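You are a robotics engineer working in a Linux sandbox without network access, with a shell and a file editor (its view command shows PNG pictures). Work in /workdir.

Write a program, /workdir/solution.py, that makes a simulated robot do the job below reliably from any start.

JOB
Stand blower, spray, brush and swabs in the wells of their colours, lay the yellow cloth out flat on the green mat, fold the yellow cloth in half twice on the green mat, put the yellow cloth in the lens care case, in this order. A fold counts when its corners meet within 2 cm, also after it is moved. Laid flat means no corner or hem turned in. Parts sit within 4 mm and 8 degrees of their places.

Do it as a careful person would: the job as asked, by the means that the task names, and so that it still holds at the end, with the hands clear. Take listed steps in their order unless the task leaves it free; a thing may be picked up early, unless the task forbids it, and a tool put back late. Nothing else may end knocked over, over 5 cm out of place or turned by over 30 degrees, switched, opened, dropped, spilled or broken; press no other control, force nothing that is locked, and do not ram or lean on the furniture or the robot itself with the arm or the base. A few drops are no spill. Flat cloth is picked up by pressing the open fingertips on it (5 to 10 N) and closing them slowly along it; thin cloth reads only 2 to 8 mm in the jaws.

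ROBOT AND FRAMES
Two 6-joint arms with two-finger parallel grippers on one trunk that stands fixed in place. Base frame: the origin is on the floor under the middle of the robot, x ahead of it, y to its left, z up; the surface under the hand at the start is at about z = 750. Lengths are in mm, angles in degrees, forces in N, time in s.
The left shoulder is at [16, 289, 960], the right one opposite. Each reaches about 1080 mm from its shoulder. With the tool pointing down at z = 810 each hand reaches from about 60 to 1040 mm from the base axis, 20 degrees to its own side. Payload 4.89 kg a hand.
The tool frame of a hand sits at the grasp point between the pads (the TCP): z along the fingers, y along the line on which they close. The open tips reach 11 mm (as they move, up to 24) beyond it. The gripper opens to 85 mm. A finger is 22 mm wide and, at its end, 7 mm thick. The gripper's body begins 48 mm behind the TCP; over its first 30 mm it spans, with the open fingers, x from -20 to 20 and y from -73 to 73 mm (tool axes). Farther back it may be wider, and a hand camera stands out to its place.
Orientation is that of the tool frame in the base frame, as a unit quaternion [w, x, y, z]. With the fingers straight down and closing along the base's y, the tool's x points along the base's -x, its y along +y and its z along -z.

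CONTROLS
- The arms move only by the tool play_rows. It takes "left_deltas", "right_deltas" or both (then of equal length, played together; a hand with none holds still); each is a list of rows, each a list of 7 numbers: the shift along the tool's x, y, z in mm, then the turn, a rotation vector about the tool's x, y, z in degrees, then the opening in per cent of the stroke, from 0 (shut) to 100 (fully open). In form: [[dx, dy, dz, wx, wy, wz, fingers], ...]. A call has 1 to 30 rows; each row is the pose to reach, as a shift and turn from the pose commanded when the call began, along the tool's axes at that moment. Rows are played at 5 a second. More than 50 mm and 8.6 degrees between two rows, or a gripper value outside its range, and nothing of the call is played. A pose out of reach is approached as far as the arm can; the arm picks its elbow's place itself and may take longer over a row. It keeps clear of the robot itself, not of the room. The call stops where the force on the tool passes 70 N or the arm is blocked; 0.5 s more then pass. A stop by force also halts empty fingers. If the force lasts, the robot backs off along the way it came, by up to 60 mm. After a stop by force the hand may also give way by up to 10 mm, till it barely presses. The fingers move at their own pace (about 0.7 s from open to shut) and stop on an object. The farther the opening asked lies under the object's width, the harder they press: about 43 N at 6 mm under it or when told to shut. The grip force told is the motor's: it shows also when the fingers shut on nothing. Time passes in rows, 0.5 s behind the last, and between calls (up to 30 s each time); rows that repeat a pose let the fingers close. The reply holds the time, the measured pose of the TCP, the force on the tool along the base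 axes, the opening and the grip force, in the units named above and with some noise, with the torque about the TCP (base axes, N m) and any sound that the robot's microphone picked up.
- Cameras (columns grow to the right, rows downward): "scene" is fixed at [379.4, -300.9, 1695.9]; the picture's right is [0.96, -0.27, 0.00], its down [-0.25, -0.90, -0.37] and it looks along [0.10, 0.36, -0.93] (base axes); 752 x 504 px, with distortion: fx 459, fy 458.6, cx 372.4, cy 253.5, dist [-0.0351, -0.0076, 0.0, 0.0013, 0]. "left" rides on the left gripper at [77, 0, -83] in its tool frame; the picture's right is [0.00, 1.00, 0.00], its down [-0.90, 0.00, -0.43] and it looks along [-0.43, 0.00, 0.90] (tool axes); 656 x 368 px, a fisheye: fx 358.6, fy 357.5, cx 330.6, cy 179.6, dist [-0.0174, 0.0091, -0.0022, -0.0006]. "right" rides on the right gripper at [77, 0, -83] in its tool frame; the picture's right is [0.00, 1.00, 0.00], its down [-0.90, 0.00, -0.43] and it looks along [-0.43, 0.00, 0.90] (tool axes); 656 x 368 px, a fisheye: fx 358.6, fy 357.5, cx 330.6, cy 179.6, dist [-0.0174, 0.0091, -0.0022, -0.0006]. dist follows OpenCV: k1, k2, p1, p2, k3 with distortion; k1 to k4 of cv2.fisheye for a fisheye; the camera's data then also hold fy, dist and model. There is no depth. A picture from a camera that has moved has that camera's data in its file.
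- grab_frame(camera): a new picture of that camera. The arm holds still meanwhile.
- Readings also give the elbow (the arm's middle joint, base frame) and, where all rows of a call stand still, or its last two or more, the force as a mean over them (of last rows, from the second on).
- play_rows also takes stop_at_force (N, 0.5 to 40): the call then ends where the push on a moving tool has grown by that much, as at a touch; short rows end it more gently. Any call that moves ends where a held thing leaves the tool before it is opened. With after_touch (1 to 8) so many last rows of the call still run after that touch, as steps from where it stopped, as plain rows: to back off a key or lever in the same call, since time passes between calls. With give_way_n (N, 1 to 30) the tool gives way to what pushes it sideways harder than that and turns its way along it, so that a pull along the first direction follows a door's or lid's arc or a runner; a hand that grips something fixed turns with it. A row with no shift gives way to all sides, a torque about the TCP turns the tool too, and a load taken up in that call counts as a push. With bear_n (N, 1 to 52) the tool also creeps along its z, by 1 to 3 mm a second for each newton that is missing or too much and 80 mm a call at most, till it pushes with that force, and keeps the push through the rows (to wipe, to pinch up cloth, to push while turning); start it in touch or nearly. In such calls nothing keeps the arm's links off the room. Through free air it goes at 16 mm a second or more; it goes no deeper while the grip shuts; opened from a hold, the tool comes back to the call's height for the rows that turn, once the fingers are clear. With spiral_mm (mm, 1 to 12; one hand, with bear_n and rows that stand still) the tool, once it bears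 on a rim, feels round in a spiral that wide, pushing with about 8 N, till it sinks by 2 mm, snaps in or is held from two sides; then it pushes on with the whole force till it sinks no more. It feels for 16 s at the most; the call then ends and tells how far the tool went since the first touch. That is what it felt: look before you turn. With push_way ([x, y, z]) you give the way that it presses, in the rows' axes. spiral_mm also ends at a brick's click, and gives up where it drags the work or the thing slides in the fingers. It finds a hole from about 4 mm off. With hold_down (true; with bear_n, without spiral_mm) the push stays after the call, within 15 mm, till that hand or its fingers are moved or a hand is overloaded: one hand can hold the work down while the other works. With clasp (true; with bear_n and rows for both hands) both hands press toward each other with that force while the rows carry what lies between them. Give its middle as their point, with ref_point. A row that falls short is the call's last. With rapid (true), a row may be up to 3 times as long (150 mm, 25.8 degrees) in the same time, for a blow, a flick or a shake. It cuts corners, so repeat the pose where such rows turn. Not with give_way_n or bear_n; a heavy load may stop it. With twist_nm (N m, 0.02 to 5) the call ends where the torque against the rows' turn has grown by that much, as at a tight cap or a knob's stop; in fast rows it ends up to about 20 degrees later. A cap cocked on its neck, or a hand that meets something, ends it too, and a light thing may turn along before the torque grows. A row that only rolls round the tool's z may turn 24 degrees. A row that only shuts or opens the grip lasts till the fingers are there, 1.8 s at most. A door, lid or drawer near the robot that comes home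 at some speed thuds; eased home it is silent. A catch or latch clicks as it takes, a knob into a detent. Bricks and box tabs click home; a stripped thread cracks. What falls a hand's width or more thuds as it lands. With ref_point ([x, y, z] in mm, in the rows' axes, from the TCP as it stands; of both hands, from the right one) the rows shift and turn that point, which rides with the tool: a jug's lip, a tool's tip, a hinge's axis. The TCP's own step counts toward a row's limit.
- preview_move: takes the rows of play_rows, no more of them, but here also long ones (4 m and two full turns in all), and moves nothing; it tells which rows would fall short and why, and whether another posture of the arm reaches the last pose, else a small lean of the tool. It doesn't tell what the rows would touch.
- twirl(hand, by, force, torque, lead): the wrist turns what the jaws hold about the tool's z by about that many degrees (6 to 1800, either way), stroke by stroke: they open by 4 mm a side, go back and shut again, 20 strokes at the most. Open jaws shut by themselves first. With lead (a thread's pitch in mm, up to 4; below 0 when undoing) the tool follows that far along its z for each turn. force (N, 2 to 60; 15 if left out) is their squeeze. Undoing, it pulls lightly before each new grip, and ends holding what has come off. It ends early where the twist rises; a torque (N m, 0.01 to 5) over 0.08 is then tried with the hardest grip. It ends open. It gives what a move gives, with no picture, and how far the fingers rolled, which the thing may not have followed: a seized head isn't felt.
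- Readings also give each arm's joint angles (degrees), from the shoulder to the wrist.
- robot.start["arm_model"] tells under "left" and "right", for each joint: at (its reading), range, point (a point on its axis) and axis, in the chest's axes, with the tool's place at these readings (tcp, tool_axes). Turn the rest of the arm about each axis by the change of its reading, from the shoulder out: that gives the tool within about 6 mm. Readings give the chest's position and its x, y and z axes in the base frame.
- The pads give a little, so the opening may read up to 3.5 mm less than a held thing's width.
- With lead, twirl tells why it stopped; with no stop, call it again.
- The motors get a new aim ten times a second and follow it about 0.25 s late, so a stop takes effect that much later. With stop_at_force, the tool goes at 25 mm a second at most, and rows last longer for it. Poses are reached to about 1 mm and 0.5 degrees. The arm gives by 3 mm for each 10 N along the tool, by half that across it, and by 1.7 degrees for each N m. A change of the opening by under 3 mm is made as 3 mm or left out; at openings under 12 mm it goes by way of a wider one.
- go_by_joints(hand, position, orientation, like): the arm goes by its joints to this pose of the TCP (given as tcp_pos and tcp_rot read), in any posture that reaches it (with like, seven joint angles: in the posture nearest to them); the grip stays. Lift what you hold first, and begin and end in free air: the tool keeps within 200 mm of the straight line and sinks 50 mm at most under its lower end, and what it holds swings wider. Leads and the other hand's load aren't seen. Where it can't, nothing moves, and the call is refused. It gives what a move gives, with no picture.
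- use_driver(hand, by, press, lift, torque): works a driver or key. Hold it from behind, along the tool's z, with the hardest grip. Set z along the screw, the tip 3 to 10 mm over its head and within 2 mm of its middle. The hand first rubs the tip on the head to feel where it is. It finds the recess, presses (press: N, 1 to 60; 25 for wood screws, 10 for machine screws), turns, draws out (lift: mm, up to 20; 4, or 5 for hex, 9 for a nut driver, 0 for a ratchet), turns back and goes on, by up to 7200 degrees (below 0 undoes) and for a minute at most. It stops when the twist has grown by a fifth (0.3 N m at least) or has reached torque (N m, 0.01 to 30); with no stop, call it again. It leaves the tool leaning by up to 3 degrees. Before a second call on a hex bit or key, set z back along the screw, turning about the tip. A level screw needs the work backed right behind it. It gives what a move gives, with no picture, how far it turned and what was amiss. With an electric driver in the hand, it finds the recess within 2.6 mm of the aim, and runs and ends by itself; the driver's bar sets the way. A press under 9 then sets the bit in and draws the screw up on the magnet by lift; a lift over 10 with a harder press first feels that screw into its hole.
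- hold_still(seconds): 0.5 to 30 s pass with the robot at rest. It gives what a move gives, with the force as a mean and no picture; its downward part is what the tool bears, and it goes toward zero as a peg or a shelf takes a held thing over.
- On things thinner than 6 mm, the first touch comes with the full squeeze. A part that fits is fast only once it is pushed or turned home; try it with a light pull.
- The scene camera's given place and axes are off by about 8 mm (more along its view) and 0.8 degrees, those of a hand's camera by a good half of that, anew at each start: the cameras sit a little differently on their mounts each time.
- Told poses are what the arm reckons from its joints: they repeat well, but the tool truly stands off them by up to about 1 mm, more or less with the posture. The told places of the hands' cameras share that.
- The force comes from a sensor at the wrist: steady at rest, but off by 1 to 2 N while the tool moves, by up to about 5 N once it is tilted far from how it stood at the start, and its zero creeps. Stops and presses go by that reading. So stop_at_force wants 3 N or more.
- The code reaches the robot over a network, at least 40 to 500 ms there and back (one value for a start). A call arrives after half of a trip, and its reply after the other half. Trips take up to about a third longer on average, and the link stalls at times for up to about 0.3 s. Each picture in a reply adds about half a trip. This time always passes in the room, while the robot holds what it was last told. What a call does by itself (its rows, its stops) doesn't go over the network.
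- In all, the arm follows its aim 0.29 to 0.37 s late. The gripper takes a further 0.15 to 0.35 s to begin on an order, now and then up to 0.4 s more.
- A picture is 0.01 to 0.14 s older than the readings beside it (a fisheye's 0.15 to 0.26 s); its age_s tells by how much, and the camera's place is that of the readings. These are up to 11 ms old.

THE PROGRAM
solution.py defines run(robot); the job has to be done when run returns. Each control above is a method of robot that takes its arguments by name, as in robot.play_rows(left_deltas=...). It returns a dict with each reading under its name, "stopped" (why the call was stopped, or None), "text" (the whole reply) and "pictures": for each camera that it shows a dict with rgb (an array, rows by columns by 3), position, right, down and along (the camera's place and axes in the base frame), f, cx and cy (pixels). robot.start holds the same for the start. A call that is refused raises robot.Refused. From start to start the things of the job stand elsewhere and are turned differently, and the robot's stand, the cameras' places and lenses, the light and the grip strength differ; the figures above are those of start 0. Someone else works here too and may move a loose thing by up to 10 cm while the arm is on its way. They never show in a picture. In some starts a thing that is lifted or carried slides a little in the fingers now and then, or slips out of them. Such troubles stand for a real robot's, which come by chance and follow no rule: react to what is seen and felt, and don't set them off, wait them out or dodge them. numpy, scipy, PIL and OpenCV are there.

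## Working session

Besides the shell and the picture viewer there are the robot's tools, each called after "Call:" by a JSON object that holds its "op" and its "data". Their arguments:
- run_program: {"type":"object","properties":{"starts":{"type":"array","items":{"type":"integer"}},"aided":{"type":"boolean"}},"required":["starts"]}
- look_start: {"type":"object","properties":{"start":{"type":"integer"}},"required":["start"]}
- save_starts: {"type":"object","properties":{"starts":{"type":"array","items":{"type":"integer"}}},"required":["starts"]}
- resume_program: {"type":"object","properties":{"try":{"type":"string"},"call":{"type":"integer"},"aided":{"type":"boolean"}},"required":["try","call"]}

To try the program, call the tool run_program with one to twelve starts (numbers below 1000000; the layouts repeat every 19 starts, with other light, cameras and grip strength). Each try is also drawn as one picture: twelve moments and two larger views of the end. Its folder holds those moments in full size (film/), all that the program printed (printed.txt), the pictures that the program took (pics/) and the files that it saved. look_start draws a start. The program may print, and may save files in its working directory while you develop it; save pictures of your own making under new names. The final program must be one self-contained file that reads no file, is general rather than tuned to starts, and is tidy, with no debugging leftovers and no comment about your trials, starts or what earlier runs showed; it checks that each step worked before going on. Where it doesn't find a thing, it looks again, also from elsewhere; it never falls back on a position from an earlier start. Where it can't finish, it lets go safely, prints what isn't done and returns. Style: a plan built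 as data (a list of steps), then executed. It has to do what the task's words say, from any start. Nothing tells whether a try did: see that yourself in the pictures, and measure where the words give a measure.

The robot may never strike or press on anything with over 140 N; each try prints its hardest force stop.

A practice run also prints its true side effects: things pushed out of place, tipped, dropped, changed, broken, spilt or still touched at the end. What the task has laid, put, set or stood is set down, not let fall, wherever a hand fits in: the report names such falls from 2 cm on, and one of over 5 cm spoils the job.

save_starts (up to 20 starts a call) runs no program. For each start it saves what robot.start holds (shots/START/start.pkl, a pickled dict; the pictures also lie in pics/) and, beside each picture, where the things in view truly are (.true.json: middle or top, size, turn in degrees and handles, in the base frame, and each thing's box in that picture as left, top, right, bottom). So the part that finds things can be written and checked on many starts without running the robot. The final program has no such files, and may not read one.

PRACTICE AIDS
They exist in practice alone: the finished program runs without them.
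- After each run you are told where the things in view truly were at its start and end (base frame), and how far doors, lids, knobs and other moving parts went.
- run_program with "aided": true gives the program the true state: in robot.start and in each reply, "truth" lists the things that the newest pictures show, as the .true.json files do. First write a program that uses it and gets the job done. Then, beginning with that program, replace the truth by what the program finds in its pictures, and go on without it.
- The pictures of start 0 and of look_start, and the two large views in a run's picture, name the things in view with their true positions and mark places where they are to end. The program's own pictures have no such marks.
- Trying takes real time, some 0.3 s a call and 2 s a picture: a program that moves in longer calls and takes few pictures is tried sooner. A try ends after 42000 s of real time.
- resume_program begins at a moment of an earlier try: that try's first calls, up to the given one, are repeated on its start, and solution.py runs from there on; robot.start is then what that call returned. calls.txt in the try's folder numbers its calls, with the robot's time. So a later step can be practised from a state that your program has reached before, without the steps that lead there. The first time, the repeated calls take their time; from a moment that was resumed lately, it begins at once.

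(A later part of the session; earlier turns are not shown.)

View /tmp/m.jpg

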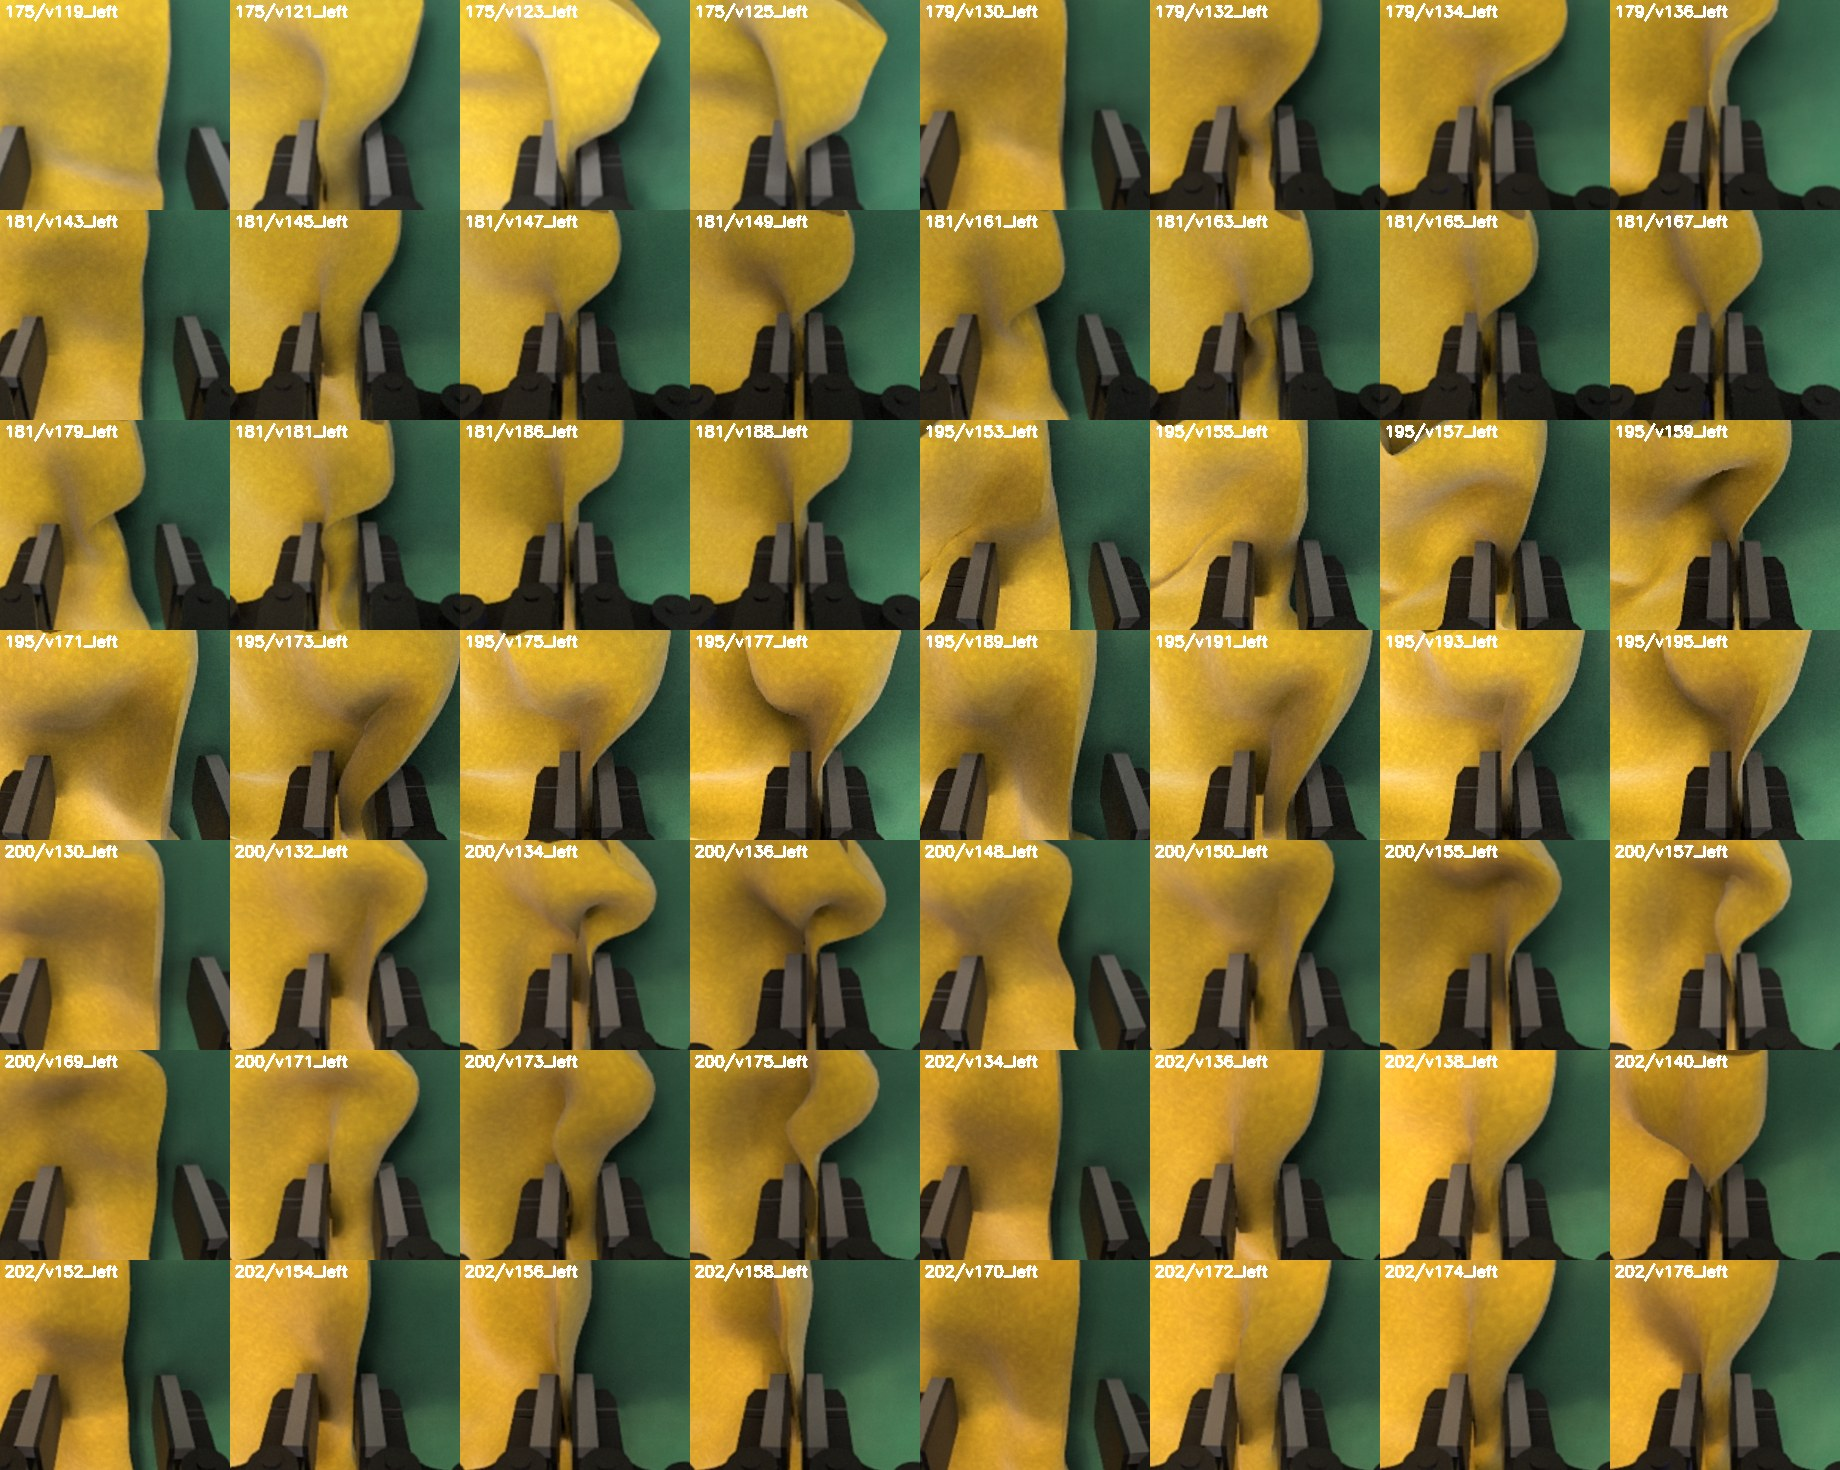

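```bash
cd /workdir; ls; ls dev dev/src; wc -l dev/src/*; cat dev/mk.sh; cat dev/e30.py
```

```text
dev
pics
plotl.py
runs
shots
solution.py
start0
summ.py
summ.txt
truth.py
dev:
a1.py
a2.py
a3.py
a4.py
a5.py
a6.py
a7.py
base0.py
cl0.py
cm.py
counter
crop.py
cz.py
devhooks.py
ds.py
e1.py
e10.py
e11.py
e12.py
e13.py
e14.py
e15.py
e16.py
e17.py
e18.py
e19.py
e2.py
e20.py
e21.py
e22.py
e23.py
e24.py
e25.py
e26.py
e27.py
e28.py
e29.py
e3.py
e30.py
e4.py
e5.py
e6.py
e7.py
e8.py
e9.py
it.py
lg.sh
lib.py
lib0.py
mk.sh
mock.py
mont.py
mounts5.pkl
old_50_cloth_017.py
pv.py
sh.sh
src
src_022
src_023
src_024
src_025
src_036
src_038
src_041
src_042
src_043pre
vis0.py
x0.py
x1.py
z.py

dev/src:
10_camera.py
20_vision.py
30_motion.py
40_items.py
50_cloth.py
90_main.py
   219 dev/src/10_camera.py
   541 dev/src/20_vision.py
   183 dev/src/30_motion.py
   624 dev/src/40_items.py
   677 dev/src/50_cloth.py
    56 dev/src/90_main.py
  2300 total
#!/bin/bash
cd /workdir/dev; cat src/*.py devhooks.py > lib.py
if [ $# -gt 0 ]; then cat lib.py "$@" > ../solution.py; fi
def take_R2(rig, grips, hem, across, v):
    touch_down(rig, {'left': Pose(at(hem + across * 73, CLEAR_Z), heading(across) - 90, 60.0)}, 7)
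    p, stroke = rig.aim['left'], v['stroke']
    rig.go('left', *[p._replace(pos=p.pos + at(across * stroke * k / 8, 0), gap=p.gap - stroke * k / 4) for k in (1, 2, 3, 4)], hold=2, bear_n=7)
    grip = grips['right']._replace(lean=across * v['lean'])
    rig.go('right', backed(standing(grip, grip.pos, MAT_Z), 55), hold=2)
    hem = hem_seen(rig.view('right'), hem, across); ct('rucked')
    touch_down(rig, {'right': grip._replace(pos=at(hem + across * (v['contact'] + 11 * unit(v['lean'])[0]), CLEAR_Z))}, 7); spy(rig, 'right'); ct('pressed')
    ok = shut_on_cloth(rig, ['right'], 7); spy(rig, 'right'); ct('right pinched')
    rig.go('left', rig.changed('left', 45), step=15)
    touch_down(rig, {'left': grips['left']}, 7); spy(rig, 'left')
    return shut_on_cloth(rig, ['left'], 7) and ok
A = lambda contact=6, lean=28, force=6, pin=0, start=-1: dict(start=start, contact=contact, lean=lean, force=force, pin=pin)
R2 = lambda stroke, contact: dict(take=take_R2, stroke=stroke, contact=contact, lean=28)
S = lambda depth, rock=0, again=False: dict(depth=depth, rock=rock, again=again)
TABLE = {
 176: ([A(), A(pin=40), R2(20, 7)], [S(29), S(38), S(27, 25), S(22)]),
 181: ([A(pin=40), A(force=4), R2(20, 7)], [S(38), S(29), S(27, 25), S(45)]),
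 183: ([R2(20, 7), A(pin=40), A()], [S(27, 25), S(29), S(38), S(22)]),
 195: ([A(force=4), A(pin=40, force=4), R2(22, 8)], [S(22, 0, True), S(38, 0, True), S(29), S(27, 25)]),
 200: ([A(pin=40, force=4), R2(22, 8), A()], [S(38, 0, True), S(27, 25, True), S(29), S(45)]),
 202: ([A(contact=8, lean=32), A(pin=40), R2(20, 7)], [S(29, 0, True), S(22, 0, True), S(38), S(27, 25)]),
 172: ([A(contact=8, pin=40), R2(20, 7), A()], [S(29), S(38), S(27, 25), S(22)]),
 175: ([A(), R2(20, 7), A(pin=40)], [S(45), S(29), S(27, 25), S(38)]),
 171: ([R2(22, 8), A(), A(pin=40)], [S(22), S(38), S(27, 25), S(29)]),
 179: ([A(start=1, contact=7), A(pin=40), R2(20, 7)], [S(38), S(29), S(27, 25), S(22)]),
 184: ([A(pin=40, lean=32), A(), R2(20, 7)], [S(27, 25), S(29), S(38), S(22)]),
 188: ([R2(18, 6), A(pin=40), A()], [S(29), S(38), S(27, 25), S(22)]),
}
class Late(BaseException): pass
_play = Rig.play
def _timed(s, rows, options):
    if time.time() - T0 > 3900: raise Late
    return _play(s, rows, options)
Rig.play = _timed
def run(robot):
    global FLAT_ROUNDS
    b = Bench(Spy(robot)); V.update(tol2=35, fold2=TABLE[START][0], scoop=TABLE[START][1]); FLAT_ROUNDS = 8
    try:
        survey(b); make_room(b)
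        for cycle in range(3):
            try:
                try: lay_flat(b)
                except Trouble as e:
                    note('NOT FLAT', e)
                    if not is_flat(see_cloth(b, b.cloth.middle), 14): continue
                save_state(b, f'flat{cycle}'); fold_once(b); save_state(b, f'strip{cycle}')
                fold_again(b); save_state(b, f'packet{cycle}')
                pack(b); note('PACKED'); save_state(b, f'tray{cycle}')
            except (Spoiled, Slipped, Blocked, Trouble, robot.Refused) as e:
                note('SETBACK', repr(e), traceback.format_exc()[-300:])
                if not isinstance(e, Spoiled): give_up_hold(b)
    except Late: note('LATE')
    except BaseException: note(traceback.format_exc()); print('exception')
```

```bash
cd /workdir; cat dev/src/50_cloth.py | sed -n 1,420p
```

```text
# ---------------------------------------------------------------- handling cloth

TABLE_EDGE = MAT_SIZE[0] / 2 + 6     # from the middle of the mat
HOME_Y = -14.0
FLAT_ROUNDS = 16
TWO_LAYERS = 3.0     # what the jaws read at least when they pinch two layers
# The way of the fingertips, ahead and up in shares of the hanging length, on which cloth lies down without a kink.
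TRAIL = np.array([(0, 1), (0.3, 0.87), (0.5, 0.74), (0.77, 0.5), (0.95, 0.26), (1.03, 0.1)])


class Spoiled(Exception):
    """The cloth is out of shape and has to be laid out anew."""


def cloth_home(bench):
    return bench.on_mat(0, HOME_Y)


def search_cloth(bench):
    """Roughly where the cloth is, from views of the whole work place."""
    plans = [Plan(view, bench.mat.middle, 650, TABLE_Z + 10, 5.0) for view in bench.overview()]
    patch = largest_patch(np.any([is_colour(p.rgb, 'yellow') & p.seen for p in plans], axis=0))
    if patch.sum() < 120:
        raise Trouble('the yellow cloth is not in sight')
    return plans[0].xy[patch].mean(axis=0)


def see_cloth(bench, near):
    """The cloth from above: with both hands' cameras where both arms reach, else with the nearer one."""
    rig = bench.rig
    for attempt, height in enumerate((1200, 1320, 1250, 1350)):
        near = search_cloth(bench) if attempt == 2 else near
        poses = {hand: camera_over(near + [0, OUTWARD[hand] * 130], height, 0.0, 0.3 * (height - TABLE_Z)) for hand in HANDS}
        if all(rig.reaches(hand, pose) for hand, pose in poses.items()) and norm(near - bench.mat.middle) < 170:
            rig.move({hand: rig.over(hand, pose, CLEAR_Z) for hand, pose in poses.items()}, hold=2)
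            views = [rig.view(hand) for hand in HANDS]
        else:
            hand = HANDS[int(near[1] < 0)]
            bench.park(other(hand))
            views = [bench.look_at(hand, near, height)]
        level = CASE_FLOOR_Z if in_case(bench, near) else MAT_Z
        cloth = find_cloth(views, near, level)
        if cloth:
            bench.cloth = cloth
            note_cloth(cloth)
            return cloth
        part = find_cloth(views[:1], near, level, whole=False)
        near = part.middle if part else near
    raise Trouble('the yellow cloth cannot be seen as a whole')


def tip_of(pose):
    return pose.pos + tip_reach(pose.gap) * rotation(pose).apply([0, 0, 1])


def with_tips_at(pose, place):
    return pose._replace(pos=pose.pos + place - tip_of(pose))


def tip_drop(pose):
    """How far the lowest corner of the fingertips is under their middle."""
    return np.abs(rotation(pose).as_matrix()[2, :2]) @ [11, pose.gap / 2 + 7]


def standing(pose, xy, level):
    """A pose shifted so that its fingertips are over a place, with their lowest corner at a level."""
    return pose._replace(pos=at(xy, level + tip_drop(pose)) - rotation(pose).apply([0, 0, tip_reach(pose.gap)]))


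def touch_down(rig, grips, force, level=MAT_Z):
    """Presses open fingertips on the cloth, at the grips' places."""
    touches = {hand: standing(grip, grip.pos, level) for hand, grip in grips.items()}
    height = min(CLEAR_Z, *(rig.aim[hand].pos[2] for hand in grips))
    rig.move({hand: [*rig.over(hand, backed(pose, 45), height), backed(pose, 25), backed(pose, 7)]
              for hand, pose in touches.items()}, hold=1)
    rig.move({hand: [rig.aim[hand]] for hand in grips}, hold=5, bear_n=force)


def shut_on_cloth(rig, hands, force):
    """Shuts the pressing fingers slowly and lifts them a little; True if each hand has cloth."""
    try:
        rig.move({hand: [rig.changed(hand, 0.02 * share, gap=rig.aim[hand].gap * (1 - share)) for share in (0.25, 0.5, 0.75, 1)]
                  for hand in hands}, hold=1, bear_n=force)
        pressed = [rig.width(hand) for hand in hands]
        rig.move({hand: [rig.changed(hand, 14)] for hand in hands}, hold=2)
    except Slipped:
        return False
    note('PINCH', pressed, [rig.width(hand) for hand in hands])
    return all(rig.pinches(hand) for hand in hands)


def pinch(rig, grips, level=MAT_Z):
    touch_down(rig, grips, 7, level)
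    if shut_on_cloth(rig, grips, 7):
        return True
    release(rig, grips, 40, level)
    return False


def release(rig, hands, gap, level=MAT_Z, height=3):
    """Lets cloth go with the fingertips at a small height over it, and draws back."""
    rig.move({hand: [standing(rig.aim[hand], tip_of(rig.aim[hand]), level + height)] for hand in hands}, step=15)
    rig.move({hand: [rig.changed(hand, gap=gap)] for hand in hands}, hold=2)
    rig.move({hand: [backed(rig.aim[hand], 25), backed(rig.aim[hand], 70)] for hand in hands}, step=25)


def give_up_hold(bench):
    """After a slip or a stop: lays on the mat what a hand still holds, and clears the hands."""
    rig = bench.rig
    for hand in HANDS:
        rig.sync(hand)
    holders = [hand for hand in HANDS if rig.pinches(hand)][:1]
    with contextlib.suppress(Slipped, Blocked):
        for hand in holders:
            free = other(hand)
            rig.go(free, rig.changed(free, gap=30.0), hold=2)
            rig.go(free, rig.changed(free, pos=rig.aim[free].pos + [0, OUTWARD[free] * 60, 30]), step=20)
            bench.park(free)
            over_mat = rig.changed(hand, pos=at(bench.on_mat(-60, 0), 1030), lean=(0.0, 0.0))
            rig.go(hand, *rig.over(hand, over_mat, 1030), over_mat._replace(pos=at(bench.on_mat(70, 0), 800)), step=30)
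            release(rig, [hand], 40)
            return
    clear_hands(bench)


def together(*stations):
    """Paths for each hand from a row of poses for all of them."""
    return {hand: [station[hand] for station in stations] for hand in stations[0]}


# ---------------------------------------------------------------- laying the cloth flat

def free_grip(bench, xy, gap, *later):
    """A hand and a pose to pinch at a place, from which it also reaches some later places."""
    rig = bench.rig
    options = [(hand, Pose(at(xy, CLEAR_Z), yaw, gap)) for hand in HANDS for yaw in (0.0, 45.0, -45.0, 90.0, -90.0)]
    options = [(hand, pose) for hand, pose in options
               if all(rig.reaches(hand, pose._replace(pos=at(p, CLEAR_Z))) for p in (xy, *later))]
    if not options:
        raise Trouble('the yellow cloth is out of reach')
    return max(options, key=lambda o: min(hand_clearance(bench, xy, o[1].yaw), 30) - 0.01 * abs(o[1].yaw)
               + 0.001 * OUTWARD[o[0]] * xy[1])


def inside_point(cloth, way, depth=22):
    """The place well inside the outline that lies farthest along a direction."""
    contour = cloth.outline.astype(np.float32)
    places = cloth.middle + grid((180, 4), (180, 4))
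    depths = np.array([cv2.pointPolygonTest(contour, place, True) for place in places.tolist()])
    places = places[depths >= min(depth, depths.max())]
    return places[(places @ way).argmax()]


def tow(bench, cloth):
    """Draws the cloth by its leading end on to the middle of the mat."""
    rig = bench.rig
    shift = cloth_home(bench) - cloth.outline.mean(axis=0)
    xy = inside_point(cloth, shift)
    hand, grip = free_grip(bench, xy, 44.0, xy + shift)
    bench.park(other(hand))
    if not pinch(rig, {hand: grip}):
        return cloth.middle
    rig.go(hand, rig.changed(hand, pos=at(xy + shift * 0.1, 800)), rig.changed(hand, pos=at(xy + shift, 795)), step=20)
    release(rig, [hand], 50)
    return cloth_home(bench)


def hang_out(bench, cloth, choice):
    """Lifts the cloth by one place so that it falls open, and trails it on to the mat."""
    rig = bench.rig
    tray = on_case(bench.case, TRAY_MIDDLE)
    places = [corner.tip + unit(corner.inward) * 22 for corner in sorted(cloth.corners, key=trueness, reverse=True)]
    places = [xy for xy in places if abs(box_distance(xy, tray, TRAY_SIZE, bench.case.angle)) > 28]
    xy = places[choice % len(places)] if places else inside_point(cloth, tray - cloth.middle, 45)
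    start, end = bench.on_mat(-20, -170), bench.on_mat(-20, 110)
    hand, grip = free_grip(bench, xy, 36.0, start, end)
    bench.park(other(hand))
    if not pinch(rig, {hand: grip}, CASE_FLOOR_Z if in_case(bench, xy) else MAT_Z):
        return cloth.middle
    bench.own_corners = []
    stations = [(xy, 1130), (start, 1130), (start, 1080), (end, 800)]
    rig.go(hand, *[rig.changed(hand, pos=at(*station)) for station in stations], step=25)
    release(rig, [hand], 42)
    return cloth_home(bench)


def trueness(corner):
    """How likely a pointed place is one of the cloth's own corners, not the end of a fold."""
    return np.exp(-((corner.angle - 85) / 45) ** 2) / (1 + max(corner.rise - 0.5, 0) / 3)


def hem_grips(bench, first, second, lay):
    """Grips on the two ends of a hem that will lead along the heading `lay`, and the turn that this takes."""
    outward = heading(second.tip - first.tip) - 90
    turn = wrap(lay - outward)
    ends = dict(zip(HANDS, (second, first) if unit(lay)[0] > 0 else (first, second)))
    grips = {}
    for hand, corner in ends.items():
        square = outward + (135 if corner is first else -135)
        skew = np.clip(wrap(corner.inward - square), -22, 22)
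        depth = 21 if corner.angle > 65 else 30
        grips[hand] = Pose(at(corner.tip + unit(corner.inward) * depth, CLEAR_Z),
                           bench.mat.angle - 90 * OUTWARD[hand] - turn + skew, 34.0)
    apart = norm(grips['left'].pos - grips['right'].pos)
    fits = abs(turn) < 115 and apart > 115 and all(bench.rig.reaches(hand, grip) for hand, grip in grips.items())
    return (grips, turn) if fits else None


def waviness(line):
    """How much a line turns in all, either way."""
    steps = np.diff(line[5:-5:6], axis=0)
    return np.abs(wrap(np.diff([heading(step) for step in steps]))).sum()


def best_hem(bench, cloth, tried):
    """The grips, turn and laying direction for the two corners that most likely end one hem."""
    options = []
    for first, second in itertools.permutations(cloth.corners, 2):
        chord = second.tip - first.tip
        if norm(chord) > CLOTH_SIDE + 14:
            continue
        edge = cloth.outline.take(first.index + np.arange((second.index - first.index) % len(cloth.outline)), axis=0, mode='wrap')
        skews = [wrap(first.inward - heading(chord) - 45), wrap(second.inward - heading(chord) - 135)]
        merit = (trueness(first) + trueness(second) + 0.25 * ramp(norm(chord), 150, 240) + 0.15 * ramp(norm(chord), 228, 240)
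                 - np.abs(skews).sum() / 340 - min(waviness(edge), 400) / 300
                 - sum(norm(first.tip - a) + norm(second.tip - b) < 70 for a, b in tried))
        for way, cost in ((0, 0.0), (180, 0.1)):
            lay = bench.mat.angle + way
            if found := hem_grips(bench, first, second, lay):
                options.append((merit - cost - abs(found[1]) / 1500, *found, lay, (first.tip, second.tip)))
    note('hems', [(round(float(o[0]), 2), int(o[2]), int(o[3]), np.int32(o[4]).tolist()) for o in sorted(options, key=lambda o: -o[0])[:4]])
    return max(options, key=lambda option: option[0], default=None)


def spread(bench, grips, turn, lay):
    """Lifts the pinched hem, draws it taut and trails the cloth out over the mat, a little too far."""
    rig = bench.rig
    home, way, bench.own_corners = cloth_home(bench), unit(lay), []
    begin = {hand: rig.aim[hand] for hand in HANDS}
    middle, span = (begin['left'].pos + begin['right'].pos)[:2] / 2, norm(begin['left'].pos - begin['right'].pos)
    across = bench.mat.angle + 90

    def holding(xy, z, apart, share=1.0):
        side = unit(across - turn * (1 - share)) * apart / 2
        return {hand: Pose(at(xy + OUTWARD[hand] * side, z),
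                           share * (across - 90 - 90 * OUTWARD[hand]) + (1 - share) * begin[hand].yaw, 0.0) for hand in HANDS}

    hanging, slack = home - way * 60, np.clip(span - 8, 150, 195)
    rig.move(together(*[holding(middle + (hanging - middle) * k, 830 + 240 * k, span + (slack - span) * k, k)
                        for k in np.linspace(0, 1, 7)]), step=35, hold=1)
    rig.move(together(holding(hanging, 1070, 330)), step=4, stop_at_force=3)
    span = norm(rig.pos('left') - rig.pos('right')) - 3
    note('TAUT', span, rig.width('left'), rig.width('right'), 'lay', lay)
    if not all(rig.pinches(hand) for hand in HANDS):
        raise Slipped('the yellow cloth')
    end = home + way * 118
    if way[0] > 0:
        back = home - way * (TABLE_EDGE + 19)
        stations = [(hanging, 1070), (back, 1060), (back, 830), (back + way * 40, 800), (end - way * 30, 797)]
    else:
        back = home - way * 125
        while not all(rig.reaches(hand, pose) for hand, pose in holding(back, 1030, span).items()):
            back = back + way * 10
        stations = [(back, 1030), *[(back + way * ahead, MAT_Z + 24 + rise) for ahead, rise in TRAIL[:-1] * 212]]
    rig.move(together(*[holding(xy, z, span) for xy, z in stations], holding(end, 788, span)), step=25)
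    release(rig, HANDS, 44, height=10)
    bench.ridge = int(np.sign(way[0]))


def smooth(bench, cloth):
    """Draws the cloth to the middle of the mat, away from the hem that was held, so that the ridge there is pulled flat."""
    rig, lead = bench.rig, -bench.ridge
    grips, ends = {}, {}
    for hand in HANDS:
        corner = corner_of(cloth, lead, OUTWARD[hand])
        shift = bench.on_mat(lead * 132, OUTWARD[hand] * CLOTH_SIDE / 2 + HOME_Y) - corner
        shift[0] = lead * np.clip(lead * shift[0], 14, 28)
        shift[1] = np.clip(shift[1], -abs(shift[0]) / 2, abs(shift[0]) / 2)
        place = corner - turned([lead * 14, OUTWARD[hand] * 32], cloth.angle)
        grips[hand], ends[hand] = Pose(at(place, CLEAR_Z), cloth.angle, 36.0), place + shift
        note('DRAW', hand, corner, shift)
    touch_down(rig, grips, 7)
    rig.move({hand: [rig.changed(hand, pos=at(ends[hand], rig.aim[hand].pos[2]))] for hand in HANDS}, step=2.5, hold=1, bear_n=7)
    rig.move({hand: [rig.changed(hand, 45)] for hand in HANDS}, step=20)


def is_spread(cloth):
    tips = np.array([c.tip for c in cloth.corners if abs(c.angle - 90) < 28]).reshape(-1, 2)
    return len(tips) >= 3 and cloth.size.min() > 205 and cloth.size.max() < 270 and cloth.area > 0.8 * CLOTH_SIDE ** 2


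def is_open(cloth):
    return is_spread(cloth) and cloth.area > 0.92 * CLOTH_SIDE ** 2


def is_square(cloth, tip):
    corner = corner_near(cloth, tip, 22)
    return corner is not None and abs(corner.angle - 90) < 17


def can_smooth(bench, cloth):
    """Whether the cloth lies square and open, with a sound hem and room to draw it on the side away from its ridge."""
    lead = -bench.ridge
    return (is_open(cloth) and abs(cloth.angle - bench.mat.angle) < 25
            and all(is_square(cloth, box_corner(cloth, lead, side)) for side in (-1, 1))
            and norm(corner_of(cloth, lead, 1) - corner_of(cloth, lead, -1)) > CLOTH_SIDE - 12
            and (turned(cloth.outline - bench.mat.middle, -bench.mat.angle)[:, 0] * lead).max() < 131)


def is_on_mat(bench, cloth):
    return box_distance(cloth.outline, bench.mat.middle, MAT_SIZE, bench.mat.angle).max() < 2


def lay_flat(bench):
    near = bench.cloth.middle if bench.cloth else bench.heap.mean(axis=0) if len(bench.heap) else search_cloth(bench)
    tried, stale, widest, draws = [], 0, 0.0, 0
    for attempt in range(FLAT_ROUNDS):
        cloth = see_cloth(bench, near)
        to_smooth = draws > 0 and can_smooth(bench, cloth)
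        if is_flat(cloth, 0 if to_smooth else np.clip(2 * (attempt - 4), 0, 13)) and is_on_mat(bench, cloth):
            return
        stale, widest = (0, cloth.area) if cloth.area > 1.04 * widest else (stale + 1, widest)
        near = cloth_home(bench)
        own = [corner for xy in bench.own_corners if (corner := corner_near(cloth, xy, 50))]
        cloth = cloth._replace(corners=own or cloth.corners)
        try:
            if in_case(bench, cloth.middle):
                near = hang_out(bench, cloth, attempt)
            elif norm(cloth.outline.mean(axis=0) - near) > 110:
                near = tow(bench, cloth)
            elif to_smooth:
                draws, stale = draws - 1, stale - 1
                smooth(bench, cloth)
            elif (stale < 4 or is_spread(cloth)) and (hem := best_hem(bench, cloth, tried)):
                _, grips, turn, lay, ends = hem
                tried = tried[-1:] + [ends]
                if pinch(bench.rig, grips):
                    spread(bench, grips, turn, lay)
                    tried, draws = [ends] if is_open(cloth) and abs(turn) < 45 else [], 2
            else:
                near, stale, widest = hang_out(bench, cloth, attempt), 0, 0.0
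        except (Slipped, Blocked) as mishap:
            note('MISHAP', mishap)
            give_up_hold(bench)
    raise Trouble('the yellow cloth does not lie flat')


# ---------------------------------------------------------------- folding

def box_corner(cloth, x, y):
    return cloth.middle + turned(cloth.size / 2 * [x, y], cloth.angle)


def corner_of(cloth, x, y):
    """The outline's corner by a corner of its rectangle."""
    corner = corner_near(cloth, box_corner(cloth, x, y), 22)
    return corner.tip if corner else box_corner(cloth, x, y)


def edge_along(cloth, start, way):
    """Where a line from a place inside the cloth crosses its outline."""
    offsets = cloth.outline - start
    ahead = offsets[(offsets @ way > 0) & (np.abs(cross(way, offsets)) < 9)] @ way
    if not len(ahead):
        raise Spoiled
    return start + way * np.median(ahead)


def is_strip(cloth, allowance=0):
    return ((np.abs(cloth.size - [CLOTH_SIDE / 2, CLOTH_SIDE]) < 14 + allowance).all()
            and cloth.area > (0.88 - allowance / 500) * cloth.size.prod())


def is_packet(cloth):
    return (np.abs(cloth.size - CLOTH_SIDE / 2) < V['tol2']).all() and cloth.area > 0.85 * cloth.size.prod()


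def still_there(bench, grips):
    """Goes over some grips and looks whether the cloth's outline is where it was last seen; gives the last view if so."""
    rig, cloth = bench.rig, bench.cloth
    rig.move({hand: rig.over(hand, backed(standing(grip, grip.pos, MAT_Z), 130), CLEAR_Z) for hand, grip in grips.items()}, hold=2)
    for hand, grip in grips.items():
        plan = Plan(rig.view(hand), grip.pos, 110, MAT_Z + 2, 2.0)
        inside = np.zeros(plan.seen.shape, np.uint8)
        cv2.fillPoly(inside, [np.int32((cloth.outline - plan.origin)[:, ::-1] / plan.step)], 1)
        differs = np.where(inside, is_colour(plan.rgb, 'green'), is_colour(plan.rgb, 'yellow')) & plan.seen
        differs = ndimage.binary_opening(differs, np.ones((7, 7)))
        note('differs', differs.sum() * 4)
        if differs.sum() * plan.step ** 2 > 600:
            return None
    return plan.view


def facing(left, right, gap, lean):
    """Grips on the two ends of a line, closing across it, with the cameras outward and the fingers leaning inward."""
    side = heading(left - right)
    return {hand: Pose(at(xy, CLEAR_Z), side - 90 - 90 * OUTWARD[hand], gap, -OUTWARD[hand] * unit(side) * lean)
            for hand, xy in zip(HANDS, (left, right))}


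def drape(bench, slant, middle, low, roll):
    """Lifts what both hands pinch till it hangs in half, lowers it past the table's edge and draws it on to the mat."""
    rig = bench.rig
    begin = {hand: rig.aim[hand] for hand in HANDS}
    left, right = (tip_of(begin[hand])[:2] for hand in HANDS)
    turn, square = heading(left - right) - 90, bench.mat.angle

    def holding(xy, rise, angle, roll=0.0):
        swing = Rot.from_rotvec(at(unit(angle + 90), 0) * roll, degrees=True) * Rot.from_euler('z', angle - turn, degrees=True)
        half = unit(angle + 90) * norm(left - right) / 2
        return {hand: with_tips_at(pose_at(pose.pos, swing * rotation(pose), pose), at(xy + OUTWARD[hand] * half, MAT_Z + rise))
                for hand, pose in begin.items()}

    end = middle + unit(square + slant) * 44
    run = (end - bench.on_mat(25 - TABLE_EDGE, 0)) @ unit(square) / unit(slant / 2)[0]
    bend = end - unit(square + slant / 2) * run
    out = bend - unit(square) * 65
    rig.move(together(holding((left + right) / 2, 135, turn), holding(out, 135, square)), step=22, hold=2)
```

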